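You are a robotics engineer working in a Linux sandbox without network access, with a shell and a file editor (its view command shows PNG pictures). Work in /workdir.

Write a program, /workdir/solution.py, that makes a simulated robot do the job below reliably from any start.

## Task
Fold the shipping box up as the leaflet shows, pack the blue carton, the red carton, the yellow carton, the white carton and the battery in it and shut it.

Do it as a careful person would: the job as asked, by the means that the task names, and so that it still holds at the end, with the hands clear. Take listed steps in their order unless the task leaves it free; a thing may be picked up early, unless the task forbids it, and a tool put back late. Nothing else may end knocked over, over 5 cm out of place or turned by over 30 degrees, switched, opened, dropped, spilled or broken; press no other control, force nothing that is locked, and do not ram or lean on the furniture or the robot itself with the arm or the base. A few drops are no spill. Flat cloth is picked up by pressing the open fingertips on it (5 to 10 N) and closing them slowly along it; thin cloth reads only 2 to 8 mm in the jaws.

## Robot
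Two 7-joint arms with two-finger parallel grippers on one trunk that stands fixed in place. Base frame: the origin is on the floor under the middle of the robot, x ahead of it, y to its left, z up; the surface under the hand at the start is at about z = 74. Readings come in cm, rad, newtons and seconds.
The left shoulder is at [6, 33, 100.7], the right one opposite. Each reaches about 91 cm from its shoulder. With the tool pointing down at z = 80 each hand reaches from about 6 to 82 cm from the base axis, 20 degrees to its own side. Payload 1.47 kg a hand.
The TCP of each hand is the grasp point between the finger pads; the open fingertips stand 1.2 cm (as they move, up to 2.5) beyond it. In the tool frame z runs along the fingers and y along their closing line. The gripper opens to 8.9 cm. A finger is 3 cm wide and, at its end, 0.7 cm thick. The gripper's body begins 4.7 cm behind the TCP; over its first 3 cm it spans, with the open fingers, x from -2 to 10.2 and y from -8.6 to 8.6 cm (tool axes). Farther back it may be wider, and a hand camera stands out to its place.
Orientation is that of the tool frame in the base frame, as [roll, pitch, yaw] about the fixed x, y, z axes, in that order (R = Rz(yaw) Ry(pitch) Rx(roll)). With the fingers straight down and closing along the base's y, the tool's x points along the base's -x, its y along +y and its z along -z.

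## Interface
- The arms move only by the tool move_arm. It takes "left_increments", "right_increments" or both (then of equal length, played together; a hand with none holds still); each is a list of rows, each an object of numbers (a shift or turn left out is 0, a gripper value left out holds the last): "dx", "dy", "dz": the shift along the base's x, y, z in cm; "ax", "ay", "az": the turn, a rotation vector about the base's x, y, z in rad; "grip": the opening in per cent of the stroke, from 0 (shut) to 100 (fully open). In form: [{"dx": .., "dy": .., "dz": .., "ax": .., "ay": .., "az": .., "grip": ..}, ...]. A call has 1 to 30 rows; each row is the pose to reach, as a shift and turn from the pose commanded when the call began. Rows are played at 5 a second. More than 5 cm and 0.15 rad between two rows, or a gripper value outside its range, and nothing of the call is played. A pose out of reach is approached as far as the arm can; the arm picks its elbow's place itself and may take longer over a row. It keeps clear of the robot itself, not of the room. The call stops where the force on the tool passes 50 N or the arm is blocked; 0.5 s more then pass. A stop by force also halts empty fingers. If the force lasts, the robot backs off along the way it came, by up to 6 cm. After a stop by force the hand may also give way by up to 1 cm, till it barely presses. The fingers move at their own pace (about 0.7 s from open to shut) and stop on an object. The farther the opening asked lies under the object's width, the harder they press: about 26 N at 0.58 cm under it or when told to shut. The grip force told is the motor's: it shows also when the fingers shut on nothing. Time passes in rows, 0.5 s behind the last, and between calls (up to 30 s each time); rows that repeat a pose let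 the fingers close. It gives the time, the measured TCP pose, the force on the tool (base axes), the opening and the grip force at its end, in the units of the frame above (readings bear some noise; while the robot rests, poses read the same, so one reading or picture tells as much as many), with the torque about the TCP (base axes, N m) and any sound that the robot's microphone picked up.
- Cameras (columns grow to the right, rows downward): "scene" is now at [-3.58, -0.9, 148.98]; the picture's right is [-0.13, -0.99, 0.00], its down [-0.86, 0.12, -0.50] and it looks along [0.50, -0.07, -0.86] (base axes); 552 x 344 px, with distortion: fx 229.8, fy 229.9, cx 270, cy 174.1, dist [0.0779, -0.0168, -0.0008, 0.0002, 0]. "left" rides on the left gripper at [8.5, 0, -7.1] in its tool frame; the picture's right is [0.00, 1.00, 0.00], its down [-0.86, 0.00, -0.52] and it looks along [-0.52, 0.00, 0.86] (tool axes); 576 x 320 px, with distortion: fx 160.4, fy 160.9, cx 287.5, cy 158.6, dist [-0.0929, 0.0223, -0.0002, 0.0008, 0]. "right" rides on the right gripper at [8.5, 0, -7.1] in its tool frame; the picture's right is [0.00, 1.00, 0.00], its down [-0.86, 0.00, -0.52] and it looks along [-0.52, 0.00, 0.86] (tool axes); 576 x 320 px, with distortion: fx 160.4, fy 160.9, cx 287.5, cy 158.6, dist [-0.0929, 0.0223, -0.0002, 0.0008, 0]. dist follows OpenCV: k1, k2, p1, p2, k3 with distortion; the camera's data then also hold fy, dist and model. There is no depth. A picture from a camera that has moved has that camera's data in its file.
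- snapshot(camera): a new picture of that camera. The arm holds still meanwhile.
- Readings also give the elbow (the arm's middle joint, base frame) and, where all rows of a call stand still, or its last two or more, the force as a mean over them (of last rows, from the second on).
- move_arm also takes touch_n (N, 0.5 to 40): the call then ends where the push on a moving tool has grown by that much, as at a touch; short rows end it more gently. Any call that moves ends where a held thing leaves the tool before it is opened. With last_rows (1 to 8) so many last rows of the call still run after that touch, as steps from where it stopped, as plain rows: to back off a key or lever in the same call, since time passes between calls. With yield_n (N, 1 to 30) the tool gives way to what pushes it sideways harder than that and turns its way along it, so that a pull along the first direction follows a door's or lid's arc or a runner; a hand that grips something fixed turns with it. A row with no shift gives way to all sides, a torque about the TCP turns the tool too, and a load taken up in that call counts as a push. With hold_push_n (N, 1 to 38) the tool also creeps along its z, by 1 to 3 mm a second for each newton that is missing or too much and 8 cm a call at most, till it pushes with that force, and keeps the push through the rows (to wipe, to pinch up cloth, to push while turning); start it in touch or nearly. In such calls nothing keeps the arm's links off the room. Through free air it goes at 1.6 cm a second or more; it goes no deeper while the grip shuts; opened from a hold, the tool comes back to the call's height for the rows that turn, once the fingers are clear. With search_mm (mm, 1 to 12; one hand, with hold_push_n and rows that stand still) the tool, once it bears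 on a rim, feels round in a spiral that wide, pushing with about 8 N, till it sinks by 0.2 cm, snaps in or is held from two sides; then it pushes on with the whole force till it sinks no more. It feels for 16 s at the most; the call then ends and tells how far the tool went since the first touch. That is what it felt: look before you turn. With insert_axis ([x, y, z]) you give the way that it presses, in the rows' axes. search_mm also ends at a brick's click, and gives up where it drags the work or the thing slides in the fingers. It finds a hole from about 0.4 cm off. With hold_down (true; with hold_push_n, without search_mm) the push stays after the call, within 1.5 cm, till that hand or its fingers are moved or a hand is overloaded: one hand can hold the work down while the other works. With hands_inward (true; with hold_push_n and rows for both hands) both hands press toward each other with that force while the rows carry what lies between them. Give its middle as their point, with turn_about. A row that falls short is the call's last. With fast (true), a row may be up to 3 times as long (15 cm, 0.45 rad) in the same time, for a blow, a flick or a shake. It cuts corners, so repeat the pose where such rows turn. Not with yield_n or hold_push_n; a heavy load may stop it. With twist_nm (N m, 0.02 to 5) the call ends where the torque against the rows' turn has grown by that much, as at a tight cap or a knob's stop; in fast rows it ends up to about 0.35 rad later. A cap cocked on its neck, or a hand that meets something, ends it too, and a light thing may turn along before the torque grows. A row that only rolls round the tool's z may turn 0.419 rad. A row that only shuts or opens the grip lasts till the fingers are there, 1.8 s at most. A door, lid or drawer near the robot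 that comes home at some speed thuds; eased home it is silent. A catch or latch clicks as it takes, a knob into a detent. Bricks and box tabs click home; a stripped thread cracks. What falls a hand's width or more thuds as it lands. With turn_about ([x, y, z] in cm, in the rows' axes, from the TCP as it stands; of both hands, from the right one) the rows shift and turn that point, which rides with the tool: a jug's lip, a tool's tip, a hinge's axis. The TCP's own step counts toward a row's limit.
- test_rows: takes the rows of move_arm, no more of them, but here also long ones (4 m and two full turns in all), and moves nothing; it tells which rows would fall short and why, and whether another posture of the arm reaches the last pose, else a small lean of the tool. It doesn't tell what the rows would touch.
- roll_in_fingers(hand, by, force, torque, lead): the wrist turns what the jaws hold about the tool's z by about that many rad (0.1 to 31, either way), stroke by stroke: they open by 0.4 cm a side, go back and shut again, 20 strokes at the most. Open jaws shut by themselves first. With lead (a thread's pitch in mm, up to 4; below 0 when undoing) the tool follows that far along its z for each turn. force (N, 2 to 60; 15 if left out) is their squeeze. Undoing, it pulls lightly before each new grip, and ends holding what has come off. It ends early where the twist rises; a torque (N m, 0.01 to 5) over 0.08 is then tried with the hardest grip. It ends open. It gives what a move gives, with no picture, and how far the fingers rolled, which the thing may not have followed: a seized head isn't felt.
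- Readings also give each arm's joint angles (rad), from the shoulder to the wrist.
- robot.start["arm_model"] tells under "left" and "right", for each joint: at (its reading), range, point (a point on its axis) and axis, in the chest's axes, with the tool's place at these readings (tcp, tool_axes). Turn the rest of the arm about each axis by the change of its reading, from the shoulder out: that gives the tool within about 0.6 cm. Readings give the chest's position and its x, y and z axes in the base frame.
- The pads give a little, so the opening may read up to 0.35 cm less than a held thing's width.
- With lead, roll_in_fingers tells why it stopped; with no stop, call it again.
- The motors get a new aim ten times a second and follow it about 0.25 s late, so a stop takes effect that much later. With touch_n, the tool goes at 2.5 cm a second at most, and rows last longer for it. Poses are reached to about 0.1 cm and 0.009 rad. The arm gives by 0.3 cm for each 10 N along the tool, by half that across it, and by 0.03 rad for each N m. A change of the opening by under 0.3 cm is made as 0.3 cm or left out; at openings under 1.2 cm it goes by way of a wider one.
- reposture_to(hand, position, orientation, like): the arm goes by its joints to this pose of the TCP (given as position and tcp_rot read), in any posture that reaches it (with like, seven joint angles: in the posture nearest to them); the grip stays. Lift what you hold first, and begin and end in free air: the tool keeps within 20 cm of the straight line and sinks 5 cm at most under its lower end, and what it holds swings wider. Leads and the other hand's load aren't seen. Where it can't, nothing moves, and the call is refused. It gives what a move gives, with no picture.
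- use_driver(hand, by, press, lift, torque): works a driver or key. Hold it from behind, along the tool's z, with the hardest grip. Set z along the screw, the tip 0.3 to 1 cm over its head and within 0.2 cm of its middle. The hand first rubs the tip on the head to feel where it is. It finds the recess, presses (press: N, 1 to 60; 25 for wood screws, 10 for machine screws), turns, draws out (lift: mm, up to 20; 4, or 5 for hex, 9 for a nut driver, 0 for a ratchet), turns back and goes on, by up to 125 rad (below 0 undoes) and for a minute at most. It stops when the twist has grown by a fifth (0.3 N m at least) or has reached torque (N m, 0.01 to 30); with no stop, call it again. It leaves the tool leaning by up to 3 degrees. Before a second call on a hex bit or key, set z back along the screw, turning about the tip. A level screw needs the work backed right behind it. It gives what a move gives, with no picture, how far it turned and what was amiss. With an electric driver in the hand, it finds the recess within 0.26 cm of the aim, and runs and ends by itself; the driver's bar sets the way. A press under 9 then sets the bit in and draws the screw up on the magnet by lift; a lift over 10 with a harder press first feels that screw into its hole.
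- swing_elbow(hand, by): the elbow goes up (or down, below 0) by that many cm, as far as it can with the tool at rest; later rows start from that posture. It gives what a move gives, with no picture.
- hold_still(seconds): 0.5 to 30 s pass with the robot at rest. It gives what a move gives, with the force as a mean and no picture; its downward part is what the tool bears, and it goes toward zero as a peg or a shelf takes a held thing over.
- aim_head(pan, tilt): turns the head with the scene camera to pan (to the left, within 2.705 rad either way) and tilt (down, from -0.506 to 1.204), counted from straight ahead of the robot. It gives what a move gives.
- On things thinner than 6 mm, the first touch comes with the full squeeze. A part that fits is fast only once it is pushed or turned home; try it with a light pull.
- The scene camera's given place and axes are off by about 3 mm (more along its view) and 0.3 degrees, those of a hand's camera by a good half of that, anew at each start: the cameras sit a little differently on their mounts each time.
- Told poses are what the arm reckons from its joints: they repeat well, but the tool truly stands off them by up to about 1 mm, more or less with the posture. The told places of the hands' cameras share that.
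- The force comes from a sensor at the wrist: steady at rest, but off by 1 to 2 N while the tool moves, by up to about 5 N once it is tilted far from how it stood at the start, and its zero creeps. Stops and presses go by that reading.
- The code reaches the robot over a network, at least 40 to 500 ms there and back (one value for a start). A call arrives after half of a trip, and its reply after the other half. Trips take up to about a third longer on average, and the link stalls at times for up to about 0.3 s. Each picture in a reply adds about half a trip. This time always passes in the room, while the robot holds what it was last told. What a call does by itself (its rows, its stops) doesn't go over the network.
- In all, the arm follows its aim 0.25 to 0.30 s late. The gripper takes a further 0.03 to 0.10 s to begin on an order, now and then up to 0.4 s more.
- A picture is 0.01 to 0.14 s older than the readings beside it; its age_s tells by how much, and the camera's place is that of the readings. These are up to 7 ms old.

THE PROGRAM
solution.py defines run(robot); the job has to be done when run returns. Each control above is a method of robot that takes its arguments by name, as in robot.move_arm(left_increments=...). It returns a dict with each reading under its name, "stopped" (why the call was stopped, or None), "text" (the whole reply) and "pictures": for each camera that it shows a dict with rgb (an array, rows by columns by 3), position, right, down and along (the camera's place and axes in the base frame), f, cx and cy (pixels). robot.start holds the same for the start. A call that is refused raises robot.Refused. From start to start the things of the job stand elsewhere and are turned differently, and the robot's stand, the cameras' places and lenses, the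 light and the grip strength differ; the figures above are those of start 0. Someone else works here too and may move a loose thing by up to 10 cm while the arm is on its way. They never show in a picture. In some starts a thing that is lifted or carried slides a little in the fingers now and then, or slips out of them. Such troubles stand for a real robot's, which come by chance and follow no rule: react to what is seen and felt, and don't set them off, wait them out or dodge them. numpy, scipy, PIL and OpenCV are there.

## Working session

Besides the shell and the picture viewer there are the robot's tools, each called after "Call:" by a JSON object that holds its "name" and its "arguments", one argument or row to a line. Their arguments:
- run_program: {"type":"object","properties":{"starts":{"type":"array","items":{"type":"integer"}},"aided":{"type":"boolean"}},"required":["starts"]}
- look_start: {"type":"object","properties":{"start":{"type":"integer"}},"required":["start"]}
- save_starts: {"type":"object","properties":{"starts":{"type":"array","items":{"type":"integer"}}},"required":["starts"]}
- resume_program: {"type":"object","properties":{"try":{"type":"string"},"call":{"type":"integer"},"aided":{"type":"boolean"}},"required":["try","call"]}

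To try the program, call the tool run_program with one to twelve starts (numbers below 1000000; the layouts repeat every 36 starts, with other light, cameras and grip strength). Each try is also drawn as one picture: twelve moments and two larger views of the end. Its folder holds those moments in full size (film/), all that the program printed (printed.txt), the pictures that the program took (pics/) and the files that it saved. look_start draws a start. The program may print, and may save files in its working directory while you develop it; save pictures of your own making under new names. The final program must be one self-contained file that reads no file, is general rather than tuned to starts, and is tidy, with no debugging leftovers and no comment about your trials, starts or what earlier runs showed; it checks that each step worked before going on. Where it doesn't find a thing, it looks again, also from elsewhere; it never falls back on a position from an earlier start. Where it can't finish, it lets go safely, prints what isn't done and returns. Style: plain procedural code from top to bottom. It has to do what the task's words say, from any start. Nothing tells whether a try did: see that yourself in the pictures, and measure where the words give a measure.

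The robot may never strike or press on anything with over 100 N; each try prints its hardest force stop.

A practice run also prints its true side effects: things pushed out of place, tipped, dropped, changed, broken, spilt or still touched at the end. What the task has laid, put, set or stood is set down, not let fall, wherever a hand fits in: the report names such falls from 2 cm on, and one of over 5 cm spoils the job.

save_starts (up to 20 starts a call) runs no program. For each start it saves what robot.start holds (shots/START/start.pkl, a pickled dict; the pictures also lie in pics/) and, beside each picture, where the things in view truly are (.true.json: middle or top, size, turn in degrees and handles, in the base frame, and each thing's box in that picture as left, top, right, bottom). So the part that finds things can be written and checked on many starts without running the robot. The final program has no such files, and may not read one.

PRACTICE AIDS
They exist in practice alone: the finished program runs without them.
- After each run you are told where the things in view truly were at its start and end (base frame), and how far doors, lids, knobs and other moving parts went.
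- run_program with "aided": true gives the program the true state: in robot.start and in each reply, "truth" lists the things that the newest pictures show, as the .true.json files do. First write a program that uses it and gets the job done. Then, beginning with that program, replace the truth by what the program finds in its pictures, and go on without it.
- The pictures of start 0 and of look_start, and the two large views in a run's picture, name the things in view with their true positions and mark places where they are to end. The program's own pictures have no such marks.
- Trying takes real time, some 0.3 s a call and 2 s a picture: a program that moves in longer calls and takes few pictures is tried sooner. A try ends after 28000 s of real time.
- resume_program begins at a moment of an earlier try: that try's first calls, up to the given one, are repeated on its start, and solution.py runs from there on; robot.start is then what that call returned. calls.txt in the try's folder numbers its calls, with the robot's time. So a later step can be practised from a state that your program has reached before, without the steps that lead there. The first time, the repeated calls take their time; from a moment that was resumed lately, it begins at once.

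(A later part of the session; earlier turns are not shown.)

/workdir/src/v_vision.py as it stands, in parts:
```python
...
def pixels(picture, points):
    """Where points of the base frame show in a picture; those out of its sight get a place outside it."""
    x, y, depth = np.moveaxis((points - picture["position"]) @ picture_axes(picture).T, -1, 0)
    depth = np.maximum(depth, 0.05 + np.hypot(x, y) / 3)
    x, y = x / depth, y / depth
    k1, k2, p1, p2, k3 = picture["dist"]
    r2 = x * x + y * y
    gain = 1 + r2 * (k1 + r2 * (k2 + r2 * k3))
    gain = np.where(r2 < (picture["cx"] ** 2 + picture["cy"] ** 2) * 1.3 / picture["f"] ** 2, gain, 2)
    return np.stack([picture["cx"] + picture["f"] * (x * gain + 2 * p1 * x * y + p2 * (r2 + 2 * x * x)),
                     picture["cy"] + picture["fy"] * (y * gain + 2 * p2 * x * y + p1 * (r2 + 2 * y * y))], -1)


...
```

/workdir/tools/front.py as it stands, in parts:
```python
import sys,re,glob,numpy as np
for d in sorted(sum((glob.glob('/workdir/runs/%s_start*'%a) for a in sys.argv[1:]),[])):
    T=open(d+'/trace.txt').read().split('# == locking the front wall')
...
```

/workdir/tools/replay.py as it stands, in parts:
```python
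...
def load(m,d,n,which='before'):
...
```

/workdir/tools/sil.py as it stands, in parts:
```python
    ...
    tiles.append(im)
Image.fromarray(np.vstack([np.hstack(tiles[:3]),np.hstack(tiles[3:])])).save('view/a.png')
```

View /workdir/runs/085_start305/film.png

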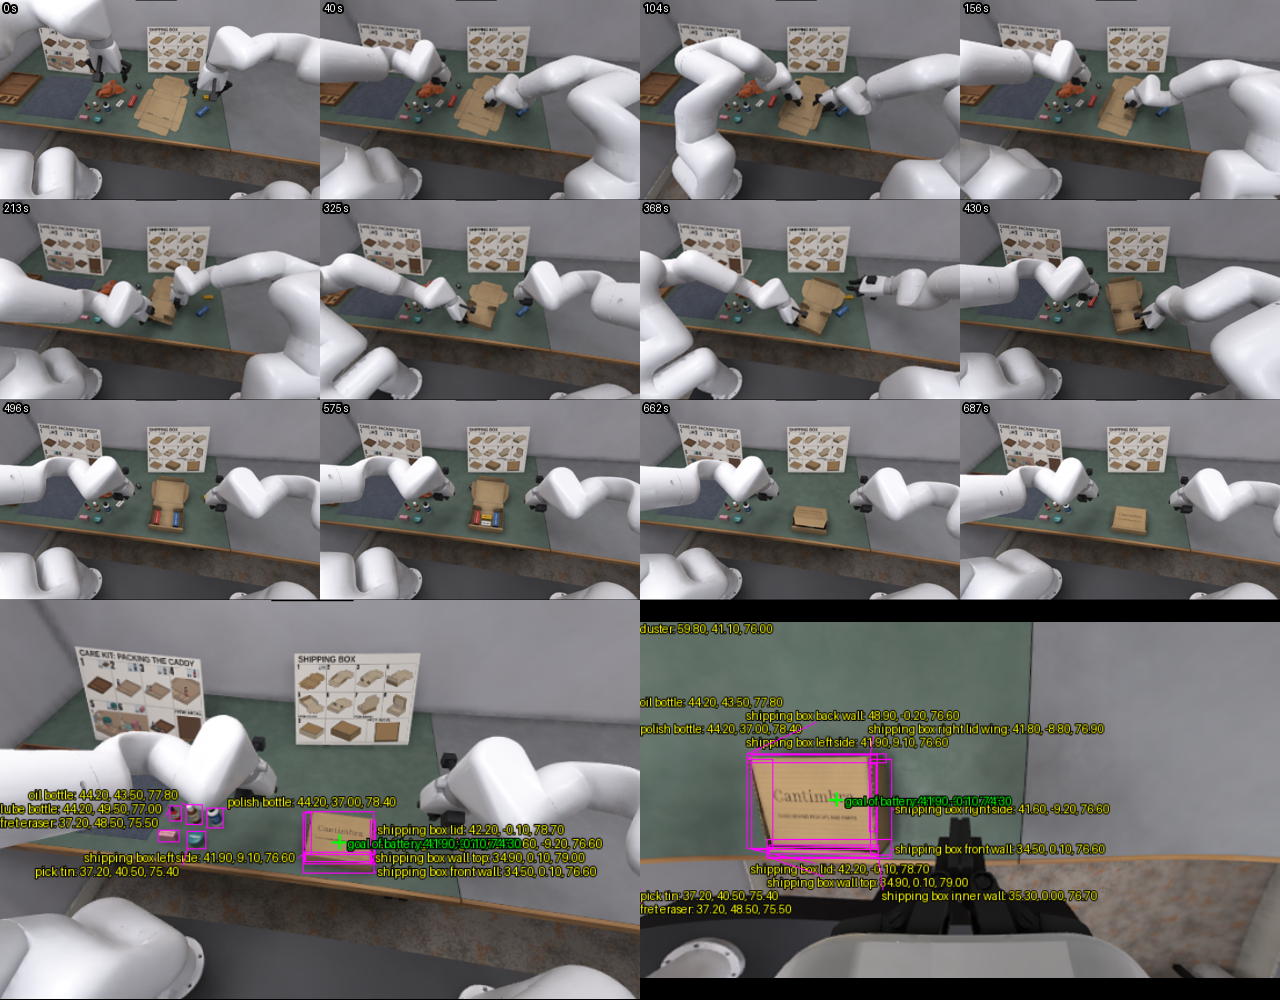

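```bash
cd /workdir; ls runs/085_start305 runs/085_start305/film; ls runs/085_start305/pics | tail -40 | tr '\n' ' '; tail -5 runs/085_start305/calls.txt | cut -c1-200
```

```text
runs/085_start305:
calls.txt
film
film.png
pics
printed.txt
solution.py

runs/085_start305/film:
00_0s.png
01_40s.png
02_104s.png
03_156s.png
04_213s.png
05_325s.png
06_368s.png
07_430s.png
08_496s.png
09_575s.png
10_662s.png
11_687s.png
351_scene.json 351_scene.png 352_left.json 352_left.png 353_right.json 353_right.png 355_left.json 355_left.png 357_left.json 357_left.png 365_left.json 365_left.png 367_scene.json 367_scene.png 368_left.json 368_left.png 369_right.json 369_right.png 373_scene.json 373_scene.png 374_left.json 374_left.png 379_scene.json 379_scene.png 380_left.json 380_left.png 381_right.json 381_right.png 390_scene.json 390_scene.png 391_left.json 391_left.png 392_right.json 392_right.png 403_scene.json 403_scene.png 404_left.json 404_left.png 405_right.json 405_right.png 371 681.1 s move_arm
372 686.3 s move_arm
373 686.4 s snapshot
374 686.6 s snapshot
375 686.7 s snapshot
```

```bash
cd /workdir; cat > tools/proof.py <<'E'
"""proof.py RUN: packed box (left camera, before shutting) and shut box (scene) of each try."""
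import sys, glob, cv2, numpy as np
tiles=[]
for d in sorted(glob.glob('runs/%s_start*'%sys.argv[1])):
    sc=sorted(glob.glob(d+'/pics/*_scene.png')); 
    def crop(f):
        import json
        c=json.load(open(f[:-4]+'.json'))
        im=cv2.imread(f)
        return im,c
    out=[]
    for f in (sc[-3],sc[-1]):
        im,c=crop(f)
        hsv=im.astype(float)
        # centre on the card nearest to the table's middle
        P=np.array([45,-2,76.])-c['position']; A=np.array([c['right'],c['down'],c['along']]); x,y,z=A@P
        u,v=int(c['cx']+c['f']*x/z),int(c['cy']+c['f']*y/z)
        t=im[max(0,v-50):v+40,max(0,u-52):u+53]
        out.append(cv2.resize(t,(210,180),interpolation=cv2.INTER_CUBIC))
    t=np.hstack(out); cv2.putText(t,d.split('start')[1],(2,14),0,0.5,(255,255,255),1); tiles.append(t)
while len(tiles)%3: tiles.append(tiles[0]*0)
cv2.imwrite('view/a.png',np.vstack([np.hstack(tiles[i:i+3]) for i in range(0,len(tiles),3)]))
E
python tools/proof.py 085
```

```text
(no output)
```

View /workdir/view/a.png

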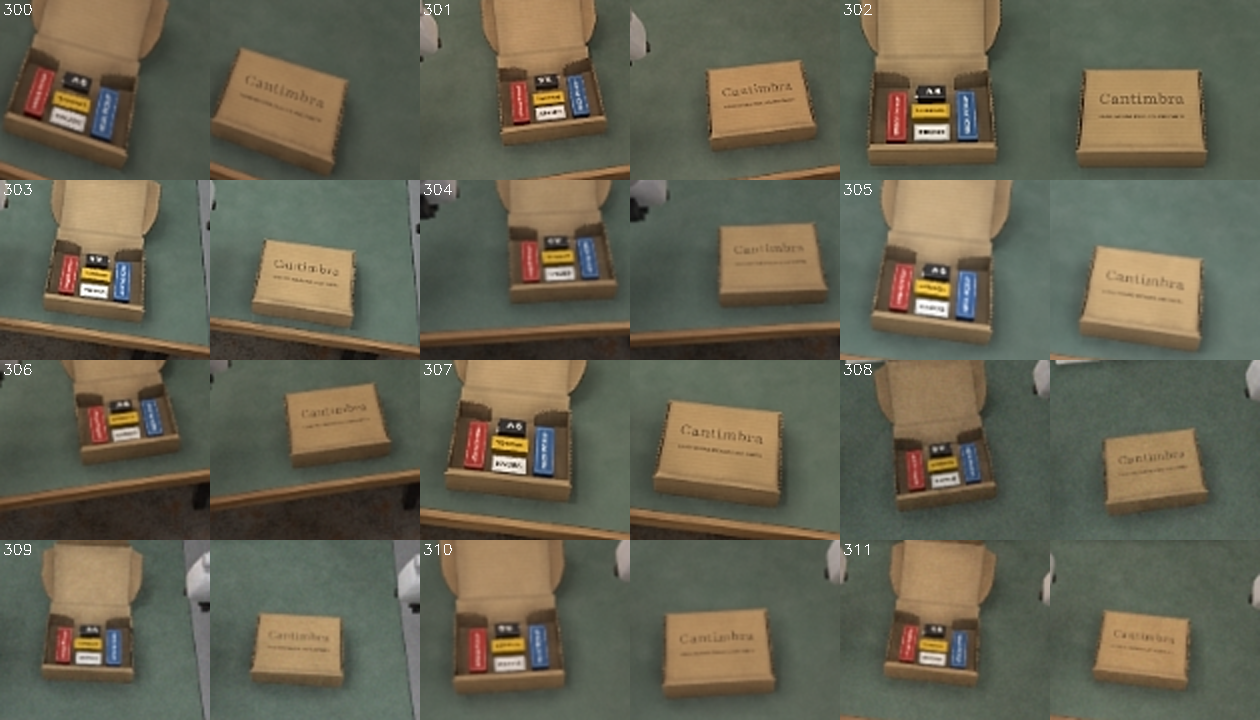

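```bash
cd /workdir; for s in 305 307; do ls runs/085_start$s/pics/*.png | sed 's/.*\///; s/.png//' | awk -F_ '$1>230' | tr '\n' ' '; echo; echo; done; cat runs/085_start305/pics/355_left.json | head -c 600
```

```text
233_scene 234_left 235_right 239_scene 240_left 242_scene 243_left 250_scene 251_left 257_scene 258_left 259_right 261_right 263_right 271_right 274_scene 275_left 276_right 278_left 280_left 288_left 290_scene 291_left 292_right 294_right 296_right 304_right 307_scene 308_left 309_right 311_left 313_left 321_left 324_scene 325_left 326_right 328_left 330_left 339_scene 340_left 341_right 345_scene 346_left 351_scene 352_left 353_right 355_left 357_left 365_left 367_scene 368_left 369_right 373_scene 374_left 379_scene 380_left 381_right 390_scene 391_left 392_right 403_scene 404_left 405_right 

232_scene 233_right 236_scene 237_left 238_right 242_scene 243_left 245_scene 246_left 252_scene 253_left 258_scene 259_left 260_right 262_right 264_right 272_right 276_scene 277_left 278_right 280_left 282_left 291_scene 292_left 293_right 295_left 297_left 305_left 307_scene 308_left 309_right 311_right 313_right 321_right 323_scene 324_left 325_right 327_left 329_left 337_left 340_scene 341_left 342_right 344_left 346_left 354_left 356_scene 357_left 358_right 362_scene 363_left 368_scene 369_left 370_right 379_scene 380_left 381_right 392_scene 393_left 394_right 

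{"position": [65.95, 14.26, 100.86], "right": [-0.2962, -0.9551, -0.0011], "down": [-0.9363, 0.2901, 0.1982], "along": [-0.189, 0.0597, -0.9801], "f": 160.4, "cx": 287.5, "cy": 158.6, "fy": 160.9, "dist": [-0.0929, 0.0223, -0.0002, 0.0008, 0], "model": "radial", "age_s": 0.033}
```

```bash
cd /workdir; python - <<'P'
import cv2, numpy as np
rows=[]
for s,ns in ((305,('328_left','330_left','355_left')),(307,('280_left','282_left','295_left'))):
    rows.append(np.hstack([cv2.imread('runs/085_start%d/pics/%s.png'%(s,n))[:290,90:490] for n in ns]))
cv2.imwrite('view/a.png',np.vstack(rows))
P
```

```text
(no output)
```

View /workdir/view/a.png

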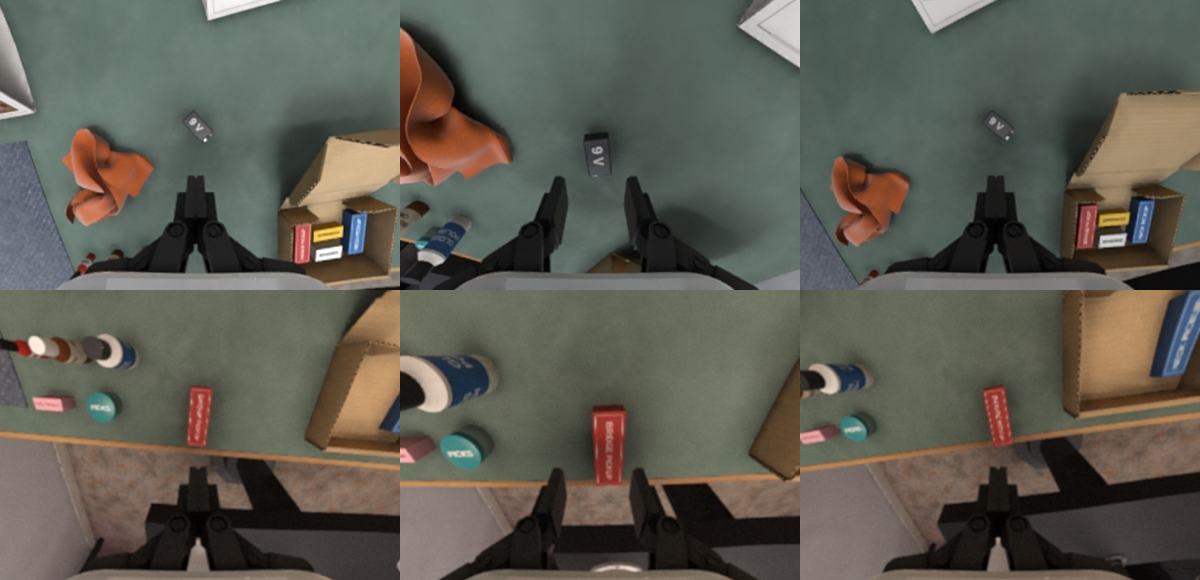

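Call:
{"name": "run_program", "arguments": {
  "starts": [312,313,314,315,316,317,318,319,320,321,322,323],
  "aided": false
}}

```text
start 312: the program ran to its end; ended at 668 s after 346 calls; force stops 0; side effects: none; picture: runs/086_start312/film.png
truly, at the start (base frame, cm): shipping box middle [49.7, -11.6, 74.1], turned -88.0 degrees; carton middle [47.8, -33.3, 75.0], turned 112.0 degrees; shipping box inside top [49.9, -11.6, 74.3], turned -88.0 degrees; carton middle [37.0, 9.9, 75.0], turned 106.0 degrees; carton middle [36.2, -30.9, 74.9], turned -22.0 degrees; carton middle [59.0, 11.2, 75.0], turned -144.0 degrees; battery middle [51.1, 9.3, 74.8], turned 153.0 degrees; polish bottle middle [44.2, 27.0, 78.4], turned -90.0 degrees; shipping box left side middle [49.3, 0.0, 74.1], turned to 0.0 degrees (shut 90.0, open 0.0); shipping box left front ear middle [39.6, -0.4, 74.1], turned to -0.0 degrees (shut 90.0, open 0.0); shipping box right front ear middle [40.4, -23.5, 74.1], turned to -0.0 degrees (shut 90.0, open 0.0); oil bottle middle [44.2, 33.5, 77.8], turned -90.0 degrees; pick tin middle [37.2, 30.5, 75.4], turned -90.0 degrees; shipping box left back ear middle [58.8, 0.3, 74.1], turned to 0.0 degrees (shut 90.0, open 0.0); shipping box right side middle [50.1, -23.1, 74.1], turned to 0.0 degrees (shut 90.0, open 0.0); shipping box wall top middle [37.4, -12.0, 74.1], turned to -0.0 degrees (shut 90.0, open 0.0)
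truly, at the end (base frame, cm): shipping box inside top [42.1, -2.7, 74.3], turned -91.0 degrees; polish bottle middle [44.2, 27.0, 78.4], turned -90.0 degrees; shipping box left lid wing middle [42.2, 6.1, 76.9], turned to 87.8 degrees (shut 90.0, open 0.0); shipping box left side middle [42.0, 6.5, 76.6], turned to 90.1 degrees (shut 90.0, open 0.0); shipping box right lid wing middle [42.0, -11.5, 76.9], turned to 87.7 degrees (shut 90.0, open 0.0); shipping box right side middle [41.8, -11.9, 76.6], turned to 89.5 degrees (shut 90.0, open 0.0); oil bottle middle [44.2, 33.5, 77.8], turned -90.0 degrees; pick tin middle [37.2, 30.5, 75.4], turned -90.0 degrees; shipping box lid middle [42.3, -2.7, 78.8], turned to 90.9 degrees (shut 90.0, open 0.0); shipping box wall top middle [35.1, -2.6, 79.0], turned to 77.1 degrees (shut 90.0, open 0.0); lube bottle middle [44.2, 39.5, 77.0], turned -90.0 degrees; shipping box inner wall middle [35.4, -2.6, 76.7], turned to 101.8 degrees (shut 90.0, open 0.0); fret eraser middle [37.2, 38.5, 75.5], turned 0.0 degrees; shipping box back wall middle [49.0, -2.7, 76.6], turned to 90.7 degrees (shut 90.0, open 0.0); shipping box front wall middle [34.7, -2.6, 76.6], turned to 89.6 degrees (shut 90.0, open 0.0); duster middle [59.8, 31.1, 76.0], its own corners [[53.4, 38.3, 76.8], [58.5, 30.3, 74.1], [56.8, 25.9, 75.9], [65.0, 39.0, 74.1]], 26% lying open
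truly, parts that move: shipping box left side turns from 90 (shut) to 0 (open) degrees: 0 at the start, 0 to 140.5 on the way, 90.1 at the end; shipping box left front ear turns from 90 (shut) to 0 (open) degrees: -0 at the start, -12.5 to 166.1 on the way, 89.6 at the end; shipping box right front ear turns from 90 (shut) to 0 (open) degrees: -0 at the start, -10.5 to 166.7 on the way, 89.6 at the end; shipping box left back ear turns from 90 (shut) to 0 (open) degrees: 0 at the start, -12.5 to 165.3 on the way, 95.2 at the end; shipping box right side turns from 90 (shut) to 0 (open) degrees: 0 at the start, 0 to 139.6 on the way, 89.5 at the end; shipping box wall top turns from 90 (shut) to 0 (open) degrees: -0 at the start, -0 to 86.4 on the way, 77.1 at the end; shipping box left lid wing turns from 90 (shut) to 0 (open) degrees: 0 at the start, 0 to 103.4 on the way, 87.8 at the end; shipping box back wall turns from 90 (shut) to 0 (open) degrees: -0 at the start, -1.5 to 90.7 on the way, 90.7 at the end
Done: the box is folded, packed and shut.

start 313: the program ran to its end; ended at 638 s after 345 calls; force stops 0; side effects: none; picture: runs/086_start313/film.png
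truly, at the start (base frame, cm): shipping box middle [51.0, -5.0, 74.1], turned -130.0 degrees; carton middle [42.9, -26.2, 75.0], turned -157.0 degrees; shipping box inside top [51.1, -5.1, 74.3], turned -130.0 degrees; carton middle [56.3, 17.3, 75.0], turned -71.0 degrees; carton middle [65.5, -37.4, 74.9], turned -112.0 degrees; carton middle [66.7, 11.2, 75.0], turned -55.0 degrees; battery middle [40.5, 22.6, 74.8], turned -14.0 degrees; shipping box right lid wing middle [58.9, -25.1, 74.1], turned to 0.0 degrees (shut 90.0, open 0.0); shipping box right back ear middle [51.0, -19.9, 74.1], turned to 0.0 degrees (shut 90.0, open 0.0); shipping box lid middle [65.3, -16.8, 74.1], turned to -0.0 degrees (shut 90.0, open 0.0); shipping box lid flap middle [72.0, -22.3, 74.1], turned to 0.0 degrees (shut 90.0, open 0.0); shipping box back wall middle [58.3, -11.1, 74.1], turned to -0.0 degrees (shut 90.0, open 0.0); shipping box right side middle [43.6, -13.9, 74.1], turned to 0.0 degrees (shut 90.0, open 0.0); polish bottle middle [44.2, 32.0, 78.4], turned -90.0 degrees; shipping box left front ear middle [50.8, 10.1, 74.1], turned to -0.0 degrees (shut 90.0, open 0.0); shipping box inner wall middle [39.4, 4.6, 74.1], turned to 0.0 degrees (shut 90.0, open 0.0)
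truly, at the end (base frame, cm): shipping box inside top [42.2, -0.3, 74.3], turned -91.0 degrees; polish bottle middle [44.2, 32.0, 78.4], turned -90.0 degrees; shipping box left lid wing middle [42.4, 8.5, 76.9], turned to 87.8 degrees (shut 90.0, open 0.0); shipping box left side middle [42.2, 8.9, 76.6], turned to 89.5 degrees (shut 90.0, open 0.0); shipping box right lid wing middle [42.1, -9.0, 76.9], turned to 87.8 degrees (shut 90.0, open 0.0); shipping box right side middle [41.9, -9.4, 76.6], turned to 89.8 degrees (shut 90.0, open 0.0); pick tin middle [37.2, 35.5, 75.4], turned -90.0 degrees; oil bottle middle [44.2, 38.5, 77.8], turned -90.0 degrees; shipping box lid middle [42.5, -0.3, 78.7], turned to 91.5 degrees (shut 90.0, open 0.0); shipping box wall top middle [35.2, -0.2, 79.0], turned to 79.3 degrees (shut 90.0, open 0.0); shipping box inner wall middle [35.6, -0.2, 76.7], turned to 99.7 degrees (shut 90.0, open 0.0); shipping box back wall middle [49.2, -0.4, 76.6], turned to 90.6 degrees (shut 90.0, open 0.0); shipping box front wall middle [34.8, -0.2, 76.6], turned to 89.5 degrees (shut 90.0, open 0.0); duster middle [59.8, 36.1, 76.0], its own corners [[53.4, 43.3, 76.8], [58.5, 35.3, 74.1], [56.9, 30.9, 75.9], [65.0, 44.0, 74.1]], 26% lying open; lube bottle middle [44.2, 44.5, 77.0], turned -90.0 degrees; fret eraser middle [37.2, 43.5, 75.5], turned 0.0 degrees
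truly, parts that move: shipping box right lid wing turns from 90 (shut) to 0 (open) degrees: 0 at the start, 0 to 103.1 on the way, 87.8 at the end; shipping box right back ear turns from 90 (shut) to 0 (open) degrees: 0 at the start, -13.8 to 166.6 on the way, 95 at the end; shipping box lid turns from 90 (shut) to 0 (open) degrees: -0 at the start, -1.9 to 91.5 on the way, 91.5 at the end; shipping box lid flap turns from 90 (shut) to 0 (open) degrees: 0 at the start, 0 to 110.4 on the way, 88.9 at the end; shipping box back wall turns from 90 (shut) to 0 (open) degrees: -0 at the start, -1.6 to 90.7 on the way, 90.6 at the end; shipping box right side turns from 90 (shut) to 0 (open) degrees: 0 at the start, 0 to 141.2 on the way, 89.8 at the end; shipping box left front ear turns from 90 (shut) to 0 (open) degrees: -0 at the start, -6.5 to 166.1 on the way, 89.6 at the end; shipping box inner wall turns from 90 (shut) to 0 (open) degrees: 0 at the start, 0 to 125.2 on the way, 99.7 at the end
Done: the box is folded, packed and shut.

start 314: the program ran to its end; ended at 688 s after 359 calls; force stops 0; side effects: none; picture: runs/086_start314/film.png
truly, at the start (base frame, cm): shipping box middle [42.8, -6.5, 74.1], turned -95.0 degrees; carton middle [63.1, -27.7, 75.0], turned 95.0 degrees; shipping box inside top [42.9, -6.5, 74.3], turned -95.0 degrees; carton middle [39.1, 17.5, 75.0], turned 117.0 degrees; carton middle [50.7, -27.2, 74.9], turned -70.0 degrees; carton middle [50.8, 23.1, 75.0], turned -21.0 degrees; battery middle [65.8, 28.1, 74.8], turned -55.0 degrees; shipping box right back ear middle [51.3, -18.9, 74.1], turned to 0.0 degrees (shut 90.0, open 0.0); shipping box right lid wing middle [60.7, -18.6, 74.1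], turned to 0.0 degrees (shut 90.0, open 0.0); polish bottle middle [39.2, 32.0, 78.4], turned -90.0 degrees; shipping box right side middle [41.8, -18.1, 74.1], turned to 0.0 degrees (shut 90.0, open 0.0); shipping box lid middle [61.3, -8.1, 74.1], turned to -0.0 degrees (shut 90.0, open 0.0); shipping box back wall middle [52.3, -7.4, 74.1], turned to -0.0 degrees (shut 90.0, open 0.0); oil bottle middle [39.2, 38.5, 77.8], turned -90.0 degrees; pick tin middle [32.2, 35.5, 75.4], turned -90.0 degrees; shipping box lid flap middle [69.9, -8.9, 74.1], turned to 0.0 degrees (shut 90.0, open 0.0)
truly, at the end (base frame, cm): shipping box inside top [42.5, 0.5, 74.3], turned -91.0 degrees; polish bottle middle [39.2, 32.0, 78.4], turned -90.0 degrees; shipping box right lid wing middle [42.5, -8.2, 76.9], turned to 87.8 degrees (shut 90.0, open 0.0); shipping box left lid wing middle [42.7, 9.3, 76.9], turned to 87.8 degrees (shut 90.0, open 0.0); shipping box right side middle [42.3, -8.6, 76.6], turned to 90.0 degrees (shut 90.0, open 0.0); shipping box left side middle [42.5, 9.7, 76.6], turned to 89.7 degrees (shut 90.0, open 0.0); oil bottle middle [39.2, 38.5, 77.8], turned -90.0 degrees; pick tin middle [32.2, 35.5, 75.4], turned -90.0 degrees; shipping box lid middle [42.8, 0.5, 78.7], turned to 91.2 degrees (shut 90.0, open 0.0); duster middle [54.8, 36.1, 76.0], its own corners [[48.4, 43.3, 76.8], [53.5, 35.3, 74.1], [51.8, 30.9, 75.9], [60.0, 44.0, 74.1]], 26% lying open; shipping box wall top middle [35.5, 0.6, 79.0], turned to 77.3 degrees (shut 90.0, open 0.0); shipping box inner wall middle [35.9, 0.6, 76.7], turned to 101.7 degrees (shut 90.0, open 0.0); shipping box back wall middle [49.5, 0.5, 76.6], turned to 90.7 degrees (shut 90.0, open 0.0);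 shipping box front wall middle [35.2, 0.6, 76.6], turned to 89.6 degrees (shut 90.0, open 0.0); lube bottle middle [39.2, 44.5, 77.0], turned -90.0 degrees; fret eraser middle [32.2, 43.5, 75.5], turned 0.0 degrees
truly, parts that move: shipping box right back ear turns from 90 (shut) to 0 (open) degrees: 0 at the start, -13.4 to 166 on the way, 94.7 at the end; shipping box right lid wing turns from 90 (shut) to 0 (open) degrees: 0 at the start, 0 to 102.8 on the way, 87.8 at the end; shipping box right side turns from 90 (shut) to 0 (open) degrees: 0 at the start, 0 to 141 on the way, 90 at the end; shipping box lid turns from 90 (shut) to 0 (open) degrees: -0 at the start, -2.2 to 91.2 on the way, 91.2 at the end; shipping box back wall turns from 90 (shut) to 0 (open) degrees: -0 at the start, -1.7 to 90.7 on the way, 90.7 at the end; shipping box lid flap turns from 90 (shut) to 0 (open) degrees: 0 at the start, 0 to 109.9 on the way, 89.2 at the end; shipping box left side turns from 90 (shut) to 0 (open) degrees: 0 at the start, 0 to 140.4 on the way, 89.7 at the end; shipping box left front ear turns from 90 (shut) to 0 (open) degrees: -0 at the start, -12.2 to 165.7 on the way, 89.6 at the end
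packing the items: the blue carton is not between the fingers
Done: the box is folded, packed and shut.

start 315: the program ran to its end; ended at 1076 s after 631 calls; force stops 0; side effects: none; picture: runs/086_start315/film.png
truly, at the start (base frame, cm): shipping box middle [45.8, -0.6, 74.1], turned -93.0 degrees; carton middle [41.4, -27.5, 75.0], turned 46.0 degrees; shipping box inside top [46.0, -0.6, 74.3], turned -93.0 degrees; carton middle [44.7, 26.0, 75.0], turned 125.0 degrees; carton middle [55.5, -27.0, 74.9], turned 126.0 degrees; carton middle [59.6, 17.8, 75.0], turned 154.0 degrees; battery middle [57.7, 24.2, 74.8], turned -97.0 degrees; shipping box right side middle [45.1, -12.1, 74.1], turned to 0.0 degrees (shut 90.0, open 0.0); shipping box right back ear middle [54.7, -12.6, 74.1], turned to 0.0 degrees (shut 90.0, open 0.0); shipping box left side middle [46.5, 11.0, 74.1], turned to 0.0 degrees (shut 90.0, open 0.0); shipping box left front ear middle [36.8, 11.5, 74.1], turned to -0.0 degrees (shut 90.0, open 0.0); shipping box right front ear middle [35.4, -11.5, 74.1], turned to -0.0 degrees (shut 90.0, open 0.0); polish bottle middle [44.2, 37.0, 78.4], turned -90.0 degrees; shipping box left back ear middle [56.0, 10.4, 74.1], turned to 0.0 degrees (shut 90.0, open 0.0); shipping box right lid wing middle [64.1, -12.1, 74.1], turned to 0.0 degrees (shut 90.0, open 0.0); shipping box front wall middle [36.3, 0.0, 74.1], turned to -0.0 degrees (shut 90.0, open 0.0)
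truly, at the end (base frame, cm): shipping box middle [42.6, -0.5, 74.1], turned -90.0 degrees; carton middle [43.0, -5.8, 75.3], turned 0.0 degrees; shipping box inside top [42.8, -0.5, 74.3], turned -90.0 degrees; carton middle [43.2, 4.9, 75.3], turned -180.0 degrees; carton middle [43.7, -0.2, 75.2], turned -90.0 degrees; carton middle [59.6, 17.8, 75.0], turned 154.0 degrees; battery middle [39.9, -0.6, 75.1], turned -89.0 degrees; shipping box right side middle [42.7, -9.6, 76.6], turned to 91.4 degrees (shut 90.0, open 0.0); shipping box left side middle [42.6, 8.6, 76.6], turned to 91.3 degrees (shut 90.0, open 0.0); shipping box right lid wing middle [57.9, -10.1, 82.8], turned to 57.8 degrees (shut 90.0, open 0.0); shipping box left lid wing middle [57.9, 9.2, 82.8], turned to 56.8 degrees (shut 90.0, open 0.0); polish bottle middle [44.2, 37.0, 78.4], turned -90.0 degrees; shipping box right back ear middle [49.2, -6.9, 76.5], turned to 95.7 degrees (shut 90.0, open 0.0); shipping box left back ear middle [49.2, 5.9, 76.5], turned to 95.4 degrees (shut 90.0, open 0.0); shipping box wall top middle [35.8, -0.5, 79.0], turned to 77.9 degrees (shut 90.0, open 0.0); pick tin middle [37.2, 40.5, 75.4], turned -90.0 degrees
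truly, parts that move: shipping box right side turns from 90 (shut) to 0 (open) degrees: 0 at the start, 0 to 140.8 on the way, 91.4 at the end; shipping box right back ear turns from 90 (shut) to 0 (open) degrees: 0 at the start, -13 to 165.6 on the way, 95.7 at the end; shipping box left side turns from 90 (shut) to 0 (open) degrees: 0 at the start, 0 to 139.8 on the way, 91.3 at the end; shipping box left front ear turns from 90 (shut) to 0 (open) degrees: -0 at the start, -11.1 to 166.4 on the way, 89.6 at the end; shipping box right front ear turns from 90 (shut) to 0 (open) degrees: -0 at the start, -13 to 166.8 on the way, 89.6 at the end; shipping box left back ear turns from 90 (shut) to 0 (open) degrees: 0 at the start, -11.1 to 166.5 on the way, 95.4 at the end; shipping box right lid wing turns from 90 (shut) to 0 (open) degrees: 0 at the start, 0 to 103.6 on the way, 57.8 at the end; shipping box front wall turns from 90 (shut) to 0 (open) degrees: -0 at the start, -0 to 91.2 on the way, 89.6 at the end
packing the items: the battery is not where it was thought to be
packing the items: the battery is not under the hand
packing the items: the battery is not where it was thought to be
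packing the items: the battery is not under the hand
packing the items: the battery is not where it was thought to be
packing the items: the battery is not under the hand
packing the items: the battery is not where it was thought to be
packing the items: the battery is not under the hand
packing the items: the battery is not where it was thought to be
packing the items: the battery is not under the hand
packing the items: the battery is not where it was thought to be
packing the items: the battery is not under the hand
packing the items: the battery is not where it was thought to be
packing the items: the battery is not under the hand
packing the items: the battery is not where it was thought to be
packing the items: the battery is not under the hand
packing the items: the battery is not where it was thought to be
packing the items: the battery is not under the hand
packing the items: the battery is not where it was thought to be
packing the items: the battery is not under the hand
Gave up at packing the items.  Not done: packing it, shutting it.  Not in the box: battery.

start 316: the program ran to its end; ended at 758 s after 339 calls; force stops 0; side effects: none; picture: runs/086_start316/film.png
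truly, at the start (base frame, cm): shipping box middle [57.9, 0.0, 74.1], turned -89.0 degrees; carton middle [66.7, -20.4, 75.0], turned 153.0 degrees; shipping box inside top [58.0, 0.0, 74.3], turned -89.0 degrees; carton middle [57.0, 26.4, 75.0], turned 76.0 degrees; carton middle [57.4, -28.2, 74.9], turned 150.0 degrees; carton middle [64.0, 21.4, 75.0], turned -110.0 degrees; battery middle [79.3, 20.5, 74.8], turned 74.0 degrees; shipping box left front ear middle [48.0, 11.4, 74.1], turned to -0.0 degrees (shut 90.0, open 0.0); polish bottle middle [54.2, 37.0, 78.4], turned -90.0 degrees; shipping box left side middle [57.7, 11.6, 74.1], turned to 0.0 degrees (shut 90.0, open 0.0); pick tin middle [47.2, 40.5, 75.4], turned -90.0 degrees; oil bottle middle [54.2, 43.5, 77.8], turned -90.0 degrees; shipping box left back ear middle [67.2, 11.7, 74.1], turned to 0.0 degrees (shut 90.0, open 0.0); shipping box front wall middle [48.3, -0.1, 74.1], turned to -0.0 degrees (shut 90.0, open 0.0); shipping box wall top middle [45.6, -0.2, 74.1], turned to -0.0 degrees (shut 90.0, open 0.0); shipping box inner wall middle [42.9, -0.2, 74.1], turned to 0.0 degrees (shut 90.0, open 0.0)
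truly, at the end (base frame, cm): shipping box inside top [50.7, 0.0, 74.3], turned -90.0 degrees; shipping box left lid wing middle [50.7, 8.7, 76.9], turned to 87.8 degrees (shut 90.0, open 0.0); shipping box right lid wing middle [50.8, -8.8, 76.9], turned to 87.8 degrees (shut 90.0, open 0.0); shipping box left side middle [50.5, 9.1, 76.6], turned to 89.9 degrees (shut 90.0, open 0.0); shipping box right side middle [50.6, -9.2, 76.6], turned to 89.8 degrees (shut 90.0, open 0.0); polish bottle middle [54.2, 37.0, 78.4], turned -90.0 degrees; shipping box lid middle [51.0, 0.0, 78.8], turned to 90.9 degrees (shut 90.0, open 0.0); shipping box wall top middle [43.7, -0.1, 79.0], turned to 81.6 degrees (shut 90.0, open 0.0); pick tin middle [47.2, 40.5, 75.4], turned -90.0 degrees; shipping box back wall middle [57.7, 0.0, 76.6], turned to 90.7 degrees (shut 90.0, open 0.0); shipping box lid flap middle [44.4, -0.1, 76.6], turned to 89.4 degrees (shut 90.0, open 0.0); shipping box inner wall middle [44.1, -0.1, 76.7], turned to 97.5 degrees (shut 90.0, open 0.0); shipping box front wall middle [43.4, -0.1, 76.6], turned to 89.5 degrees (shut 90.0, open 0.0); oil bottle middle [54.2, 43.5, 77.8], turned -90.0 degrees; duster middle [69.8, 41.1, 76.0], its own corners [[63.4, 48.3, 76.8], [68.5, 40.3, 74.1], [66.8, 36.0, 75.9], [75.0, 49.0, 74.1]], 26% lying open; fret eraser middle [47.2, 48.5, 75.5], turned 0.0 degrees
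truly, parts that move: shipping box left front ear turns from 90 (shut) to 0 (open) degrees: -0 at the start, -9.5 to 167.4 on the way, 89.6 at the end; shipping box left side turns from 90 (shut) to 0 (open) degrees: 0 at the start, 0 to 139.1 on the way, 89.9 at the end; shipping box left back ear turns from 90 (shut) to 0 (open) degrees: 0 at the start, -9.5 to 167 on the way, 97.1 at the end; shipping box front wall turns from 90 (shut) to 0 (open) degrees: -0 at the start, -0 to 91.3 on the way, 89.5 at the end; shipping box wall top turns from 90 (shut) to 0 (open) degrees: -0 at the start, -0 to 89 on the way, 81.6 at the end; shipping box inner wall turns from 90 (shut) to 0 (open) degrees: 0 at the start, 0 to 124.4 on the way, 97.5 at the end; shipping box left lid wing turns from 90 (shut) to 0 (open) degrees: 0 at the start, 0 to 103 on the way, 87.8 at the end; shipping box back wall turns from 90 (shut) to 0 (open) degrees: -0 at the start, -1.7 to 90.8 on the way, 90.7 at the end
Done: the box is folded, packed and shut.

start 317: the program ran to its end; ended at 795 s after 331 calls; force stops 0; side effects: none; picture: runs/086_start317/film.png
truly, at the start (base frame, cm): shipping box middle [46.4, 3.8, 74.1], turned -99.0 degrees; carton middle [47.5, -22.9, 75.0], turned -10.0 degrees; shipping box inside top [46.6, 3.8, 74.3], turned -99.0 degrees; carton middle [41.4, 23.8, 75.0], turned 130.0 degrees; carton middle [36.6, -16.2, 74.9], turned 168.0 degrees; carton middle [70.2, 25.6, 75.0], turned -141.0 degrees; battery middle [59.2, 20.0, 74.8], turned -125.0 degrees; shipping box right side middle [44.6, -7.6, 74.1], turned to 0.0 degrees (shut 90.0, open 0.0); shipping box right back ear middle [54.0, -9.1, 74.1], turned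 to 0.0 degrees (shut 90.0, open 0.0); shipping box right front ear middle [34.9, -6.0, 74.1], turned to -0.0 degrees (shut 90.0, open 0.0); shipping box left side middle [48.2, 15.3, 74.1], turned to 0.0 degrees (shut 90.0, open 0.0); shipping box left front ear middle [38.6, 16.8, 74.1], turned to -0.0 degrees (shut 90.0, open 0.0); polish bottle middle [44.2, 42.0, 78.4], turned -90.0 degrees; shipping box left back ear middle [57.6, 13.7, 74.1], turned to 0.0 degrees (shut 90.0, open 0.0); shipping box right lid wing middle [63.4, -9.5, 74.1], turned to 0.0 degrees (shut 90.0, open 0.0); shipping box back wall middle [55.8, 2.3, 74.1], turned to -0.0 degrees (shut 90.0, open 0.0)
truly, at the end (base frame, cm): shipping box inside top [43.3, 1.0, 74.3], turned -95.0 degrees; shipping box left lid wing middle [44.2, 9.7, 76.9], turned to 87.8 degrees (shut 90.0, open 0.0); shipping box left side middle [44.0, 10.1, 76.6], turned to 89.7 degrees (shut 90.0, open 0.0); shipping box right lid wing middle [42.5, -7.7, 76.9], turned to 87.9 degrees (shut 90.0, open 0.0); shipping box right side middle [42.2, -8.1, 76.6], turned to 90.2 degrees (shut 90.0, open 0.0); polish bottle middle [44.2, 42.0, 78.4], turned -90.0 degrees; shipping box lid middle [43.6, 1.0, 78.8], turned to 91.3 degrees (shut 90.0, open 0.0); shipping box wall top middle [36.3, 1.7, 79.0], turned to 79.6 degrees (shut 90.0, open 0.0); shipping box inner wall middle [36.6, 1.6, 76.7], turned to 99.5 degrees (shut 90.0, open 0.0); shipping box back wall middle [50.2, 0.3, 76.6], turned to 90.3 degrees (shut 90.0, open 0.0); shipping box front wall middle [35.9, 1.7, 76.6], turned to 89.5 degrees (shut 90.0, open 0.0); pick tin middle [37.2, 45.5, 75.4], turned -90.0 degrees; oil bottle middle [44.2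, 48.5, 77.8], turned -90.0 degrees; duster middle [59.8, 46.1, 76.0], its own corners [[53.4, 53.3, 76.8], [58.5, 45.3, 74.1], [56.8, 40.9, 75.9], [65.0, 54.0, 74.1]], 26% lying open; lube bottle middle [44.2, 54.5, 77.0], turned -90.0 degrees; fret eraser middle [37.2, 53.5, 75.5], turned 0.0 degrees
truly, parts that move: shipping box right side turns from 90 (shut) to 0 (open) degrees: 0 at the start, 0 to 141.5 on the way, 90.2 at the end; shipping box right back ear turns from 90 (shut) to 0 (open) degrees: 0 at the start, -14.5 to 165.3 on the way, 95.8 at the end; shipping box right front ear turns from 90 (shut) to 0 (open) degrees: -0 at the start, -14.5 to 166.6 on the way, 89.6 at the end; shipping box left side turns from 90 (shut) to 0 (open) degrees: 0 at the start, 0 to 139.4 on the way, 89.7 at the end; shipping box left front ear turns from 90 (shut) to 0 (open) degrees: -0 at the start, -10.1 to 166.1 on the way, 89.6 at the end; shipping box left back ear turns from 90 (shut) to 0 (open) degrees: 0 at the start, -10.1 to 165.2 on the way, 95.8 at the end; shipping box right lid wing turns from 90 (shut) to 0 (open) degrees: 0 at the start, 0 to 103.6 on the way, 87.9 at the end; shipping box back wall turns from 90 (shut) to 0 (open) degrees: -0 at the start, -1.7 to 90.7 on the way, 90.3 at the end
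Done: the box is folded, packed and shut.

start 318: the program ran to its end; ended at 591 s after 333 calls; force stops 0; side effects: none; picture: runs/086_start318/film.png
truly, at the start (base frame, cm): shipping box middle [46.1, -5.1, 74.1], turned -91.0 degrees; carton middle [47.4, -27.2, 75.0], turned 55.0 degrees; shipping box inside top [46.3, -5.1, 74.3], turned -91.0 degrees; carton middle [36.4, 15.6, 75.0], turned -17.0 degrees; carton middle [59.8, -24.2, 74.9], turned -128.0 degrees; carton middle [47.9, 20.1, 75.0], turned 170.0 degrees; battery middle [58.5, 21.3, 74.8], turned -33.0 degrees; shipping box right side middle [46.0, -16.7, 74.1], turned to 0.0 degrees (shut 90.0, open 0.0); shipping box right front ear middle [36.2, -16.6, 74.1], turned to -0.0 degrees (shut 90.0, open 0.0); shipping box right back ear middle [55.5, -16.8, 74.1], turned to 0.0 degrees (shut 90.0, open 0.0); polish bottle middle [39.2, 32.0, 78.4], turned -90.0 degrees; shipping box front wall middle [36.5, -5.0, 74.1], turned to -0.0 degrees (shut 90.0, open 0.0); shipping box wall top middle [33.8, -5.0, 74.1], turned to -0.0 degrees (shut 90.0, open 0.0); shipping box inner wall middle [31.1, -5.0, 74.1], turned to 0.0 degrees (shut 90.0, open 0.0); shipping box back wall middle [55.7, -5.3, 74.1], turned to -0.0 degrees (shut 90.0, open 0.0); oil bottle middle [39.2, 38.5, 77.8], turned -90.0 degrees
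truly, at the end (base frame, cm): shipping box inside top [42.4, -2.9, 74.3], turned -91.0 degrees; shipping box left lid wing middle [42.6, 5.9, 77.0], turned to 87.8 degrees (shut 90.0, open 0.0); shipping box right lid wing middle [42.2, -11.7, 77.0], turned to 87.8 degrees (shut 90.0, open 0.0); shipping box left side middle [42.4, 6.3, 76.6], turned to 89.9 degrees (shut 90.0, open 0.0); shipping box right side middle [42.0, -12.0, 76.6], turned to 90.1 degrees (shut 90.0, open 0.0); polish bottle middle [39.2, 32.0, 78.4], turned -90.0 degrees; shipping box lid middle [42.7, -2.9, 78.8], turned to 90.9 degrees (shut 90.0, open 0.0); oil bottle middle [39.2, 38.5, 77.8], turned -90.0 degrees; shipping box wall top middle [35.4, -2.7, 79.0], turned to 80.2 degrees (shut 90.0, open 0.0); pick tin middle [32.2, 35.5, 75.4], turned -90.0 degrees; shipping box inner wall middle [35.7, -2.8, 76.7], turned to 98.8 degrees (shut 90.0, open 0.0); shipping box back wall middle [49.4, -3.0, 76.6], turned to 90.6 degrees (shut 90.0, open 0.0); shipping box front wall middle [35.0, -2.7, 76.6], turned to 89.5 degrees (shut 90.0, open 0.0); duster middle [54.8, 36.1, 76.0], its own corners [[48.4, 43.3, 76.8], [53.5, 35.3, 74.1], [51.8, 30.9, 75.9], [60.0, 44.0, 74.1]], 26% lying open; lube bottle middle [39.2, 44.5, 77.0], turned -90.0 degrees; fret eraser middle [32.2, 43.5, 75.5], turned 0.0 degrees
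truly, parts that move: shipping box right side turns from 90 (shut) to 0 (open) degrees: 0 at the start, 0 to 141.5 on the way, 90.1 at the end; shipping box right front ear turns from 90 (shut) to 0 (open) degrees: -0 at the start, -14.6 to 166.2 on the way, 89.6 at the end; shipping box right back ear turns from 90 (shut) to 0 (open) degrees: 0 at the start, -14.5 to 167.6 on the way, 94.3 at the end; shipping box front wall turns from 90 (shut) to 0 (open) degrees: -0 at the start, -0 to 91 on the way, 89.5 at the end; shipping box wall top turns from 90 (shut) to 0 (open) degrees: -0 at the start, -0 to 88.1 on the way, 80.2 at the end; shipping box inner wall turns from 90 (shut) to 0 (open) degrees: 0 at the start, 0 to 123.1 on the way, 98.8 at the end; shipping box back wall turns from 90 (shut) to 0 (open) degrees: -0 at the start, -1.9 to 90.7 on the way, 90.6 at the end; shipping box left side turns from 90 (shut) to 0 (open) degrees: 0 at the start, 0 to 140.3 on the way, 89.9 at the end
Done: the box is folded, packed and shut.

start 319: the program ran to its end; ended at 628 s after 336 calls; force stops 0; side effects: none; picture: runs/086_start319/film.png
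truly, at the start (base frame, cm): shipping box middle [47.8, -4.8, 74.1], turned -71.0 degrees; carton middle [57.5, -31.3, 75.0], turned -167.0 degrees; shipping box inside top [48.0, -4.8, 74.3], turned -71.0 degrees; carton middle [33.2, 18.1, 75.0], turned 156.0 degrees; carton middle [62.5, -20.7, 74.9], turned 140.0 degrees; carton middle [66.9, 31.3, 75.0], turned -21.0 degrees; battery middle [45.2, 24.4, 74.8], turned -40.0 degrees; shipping box right front ear middle [42.4, -19.0, 74.1], turned to -0.0 degrees (shut 90.0, open 0.0); shipping box right side middle [51.6, -15.8, 74.1], turned to 0.0 degrees (shut 90.0, open 0.0); shipping box front wall middle [38.8, -8.0, 74.1], turned to -0.0 degrees (shut 90.0, open 0.0); shipping box wall top middle [36.2, -8.9, 74.1], turned to -0.0 degrees (shut 90.0, open 0.0); shipping box inner wall middle [33.7, -9.8, 74.1], turned to 0.0 degrees (shut 90.0, open 0.0); shipping box right back ear middle [60.6, -12.6, 74.1], turned to 0.0 degrees (shut 90.0, open 0.0); shipping box left side middle [44.0, 6.1, 74.1], turned to 0.0 degrees (shut 90.0, open 0.0); shipping box back wall middle [56.9, -1.7, 74.1], turned to -0.0 degrees (shut 90.0, open 0.0); shipping box left back ear middle [53.0, 9.2, 74.1], turned to 0.0 degrees (shut 90.0, open 0.0)
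truly, at the end (base frame, cm): shipping box inside top [42.1, -1.5, 74.3], turned -86.0 degrees; shipping box left lid wing middle [41.5, 7.3, 76.9], turned to 87.8 degrees (shut 90.0, open 0.0); shipping box right lid wing middle [42.8, -10.2, 76.9], turned to 87.7 degrees (shut 90.0, open 0.0); shipping box right side middle [42.5, -10.6, 76.6], turned to 89.5 degrees (shut 90.0, open 0.0); shipping box left side middle [41.2, 7.7, 76.6], turned to 90.2 degrees (shut 90.0, open 0.0); polish bottle middle [39.2, 37.0, 78.4], turned -90.0 degrees; shipping box lid middle [42.4, -1.4, 78.8], turned to 91.7 degrees (shut 90.0, open 0.0); shipping box wall top middle [35.1, -2.0, 79.0], turned to 79.1 degrees (shut 90.0, open 0.0); shipping box back wall middle [49.0, -1.0, 76.6], turned to 90.0 degrees (shut 90.0, open 0.0); shipping box inner wall middle [35.4, -1.9, 76.7], turned to 99.9 degrees (shut 90.0, open 0.0); shipping box front wall middle [34.7, -2.0, 76.6], turned to 89.5 degrees (shut 90.0, open 0.0); oil bottle middle [39.2, 43.5, 77.8], turned -90.0 degrees; pick tin middle [32.2, 40.5, 75.4], turned -90.0 degrees; duster middle [54.8, 41.1, 76.0], its own corners [[48.4, 48.3, 76.8], [53.5, 40.3, 74.1], [51.8, 35.9, 75.9], [60.0, 49.0, 74.1]], 26% lying open; lube bottle middle [39.2, 49.5, 77.0], turned -90.0 degrees; fret eraser middle [32.2, 48.5, 75.5], turned 0.0 degrees
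truly, parts that move: shipping box right front ear turns from 90 (shut) to 0 (open) degrees: -0 at the start, -12.5 to 166.5 on the way, 89.6 at the end; shipping box right side turns from 90 (shut) to 0 (open) degrees: 0 at the start, 0 to 140.5 on the way, 89.5 at the end; shipping box front wall turns from 90 (shut) to 0 (open) degrees: -0 at the start, -0 to 91.2 on the way, 89.5 at the end; shipping box wall top turns from 90 (shut) to 0 (open) degrees: -0 at the start, -0 to 85.8 on the way, 79.1 at the end; shipping box inner wall turns from 90 (shut) to 0 (open) degrees: 0 at the start, 0 to 123.5 on the way, 99.9 at the end; shipping box right back ear turns from 90 (shut) to 0 (open) degrees: 0 at the start, -12.4 to 166.2 on the way, 95 at the end; shipping box left side turns from 90 (shut) to 0 (open) degrees: 0 at the start, 0 to 140.4 on the way, 90.2 at the end; shipping box back wall turns from 90 (shut) to 0 (open) degrees: -0 at the start, -1.3 to 90.7 on the way, 90 at the end
Done: the box is folded, packed and shut.

start 320: the program ran to its end; ended at 675 s after 345 calls; force stops 0; side effects: none; picture: runs/086_start320/film.png
truly, at the start (base frame, cm): shipping box middle [45.2, -9.6, 74.1], turned -75.0 degrees; carton middle [52.3, -27.6, 75.0], turned 83.0 degrees; shipping box inside top [45.3, -9.5, 74.3], turned -75.0 degrees; carton middle [34.5, 16.2, 75.0], turned -21.0 degrees; carton middle [67.7, -31.6, 74.9], turned 130.0 degrees; carton middle [45.7, 11.2, 75.0], turned -62.0 degrees; battery middle [48.6, 19.4, 74.8], turned -135.0 degrees; shipping box right front ear middle [38.8, -23.3, 74.1], turned to -0.0 degrees (shut 90.0, open 0.0); shipping box right side middle [48.2, -20.7, 74.1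], turned to 0.0 degrees (shut 90.0, open 0.0); shipping box front wall middle [35.9, -12.1, 74.1], turned to -0.0 degrees (shut 90.0, open 0.0); shipping box wall top middle [33.3, -12.8, 74.1], turned to -0.0 degrees (shut 90.0, open 0.0); shipping box inner wall middle [30.7, -13.6, 74.1], turned to 0.0 degrees (shut 90.0, open 0.0); shipping box right back ear middle [57.4, -18.1, 74.1], turned to 0.0 degrees (shut 90.0, open 0.0); shipping box left back ear middle [51.2, 4.1, 74.1], turned to 0.0 degrees (shut 90.0, open 0.0); shipping box left side middle [42.1, 1.6, 74.1], turned to 0.0 degrees (shut 90.0, open 0.0); shipping box back wall middle [54.4, -7.0, 74.1], turned to -0.0 degrees (shut 90.0, open 0.0)
truly, at the end (base frame, cm): shipping box inside top [42.1, 0.0, 74.3], turned -90.0 degrees; polish bottle middle [39.2, 32.0, 78.4], turned -90.0 degrees; shipping box right lid wing middle [42.1, -8.8, 77.0], turned to 87.8 degrees (shut 90.0, open 0.0); shipping box right side middle [41.9, -9.2, 76.6], turned to 89.7 degrees (shut 90.0, open 0.0); shipping box left lid wing middle [42.2, 8.8, 77.0], turned to 87.9 degrees (shut 90.0, open 0.0); shipping box left side middle [42.0, 9.1, 76.6], turned to 90.4 degrees (shut 90.0, open 0.0); oil bottle middle [39.2, 38.5, 77.8], turned -90.0 degrees; pick tin middle [32.2, 35.5, 75.4], turned -90.0 degrees; shipping box lid middle [42.4, 0.0, 78.8], turned to 90.8 degrees (shut 90.0, open 0.0); duster middle [54.8, 36.1, 76.0], its own corners [[48.4, 43.3, 76.8], [53.5, 35.3, 74.1], [51.8, 30.9, 75.9], [60.0, 44.0, 74.1]], 26% lying open; shipping box wall top middle [35.1, 0.0, 79.0], turned to 77.6 degrees (shut 90.0, open 0.0); shipping box back wall middle [49.1, -0.1, 76.6], turned to 90.6 degrees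 (shut 90.0, open 0.0); shipping box inner wall middle [35.5, 0.0, 76.7], turned to 101.3 degrees (shut 90.0, open 0.0); shipping box front wall middle [34.8, 0.0, 76.6], turned to 89.6 degrees (shut 90.0, open 0.0); lube bottle middle [39.2, 44.5, 77.0], turned -90.0 degrees; fret eraser middle [32.2, 43.5, 75.5], turned 0.0 degrees
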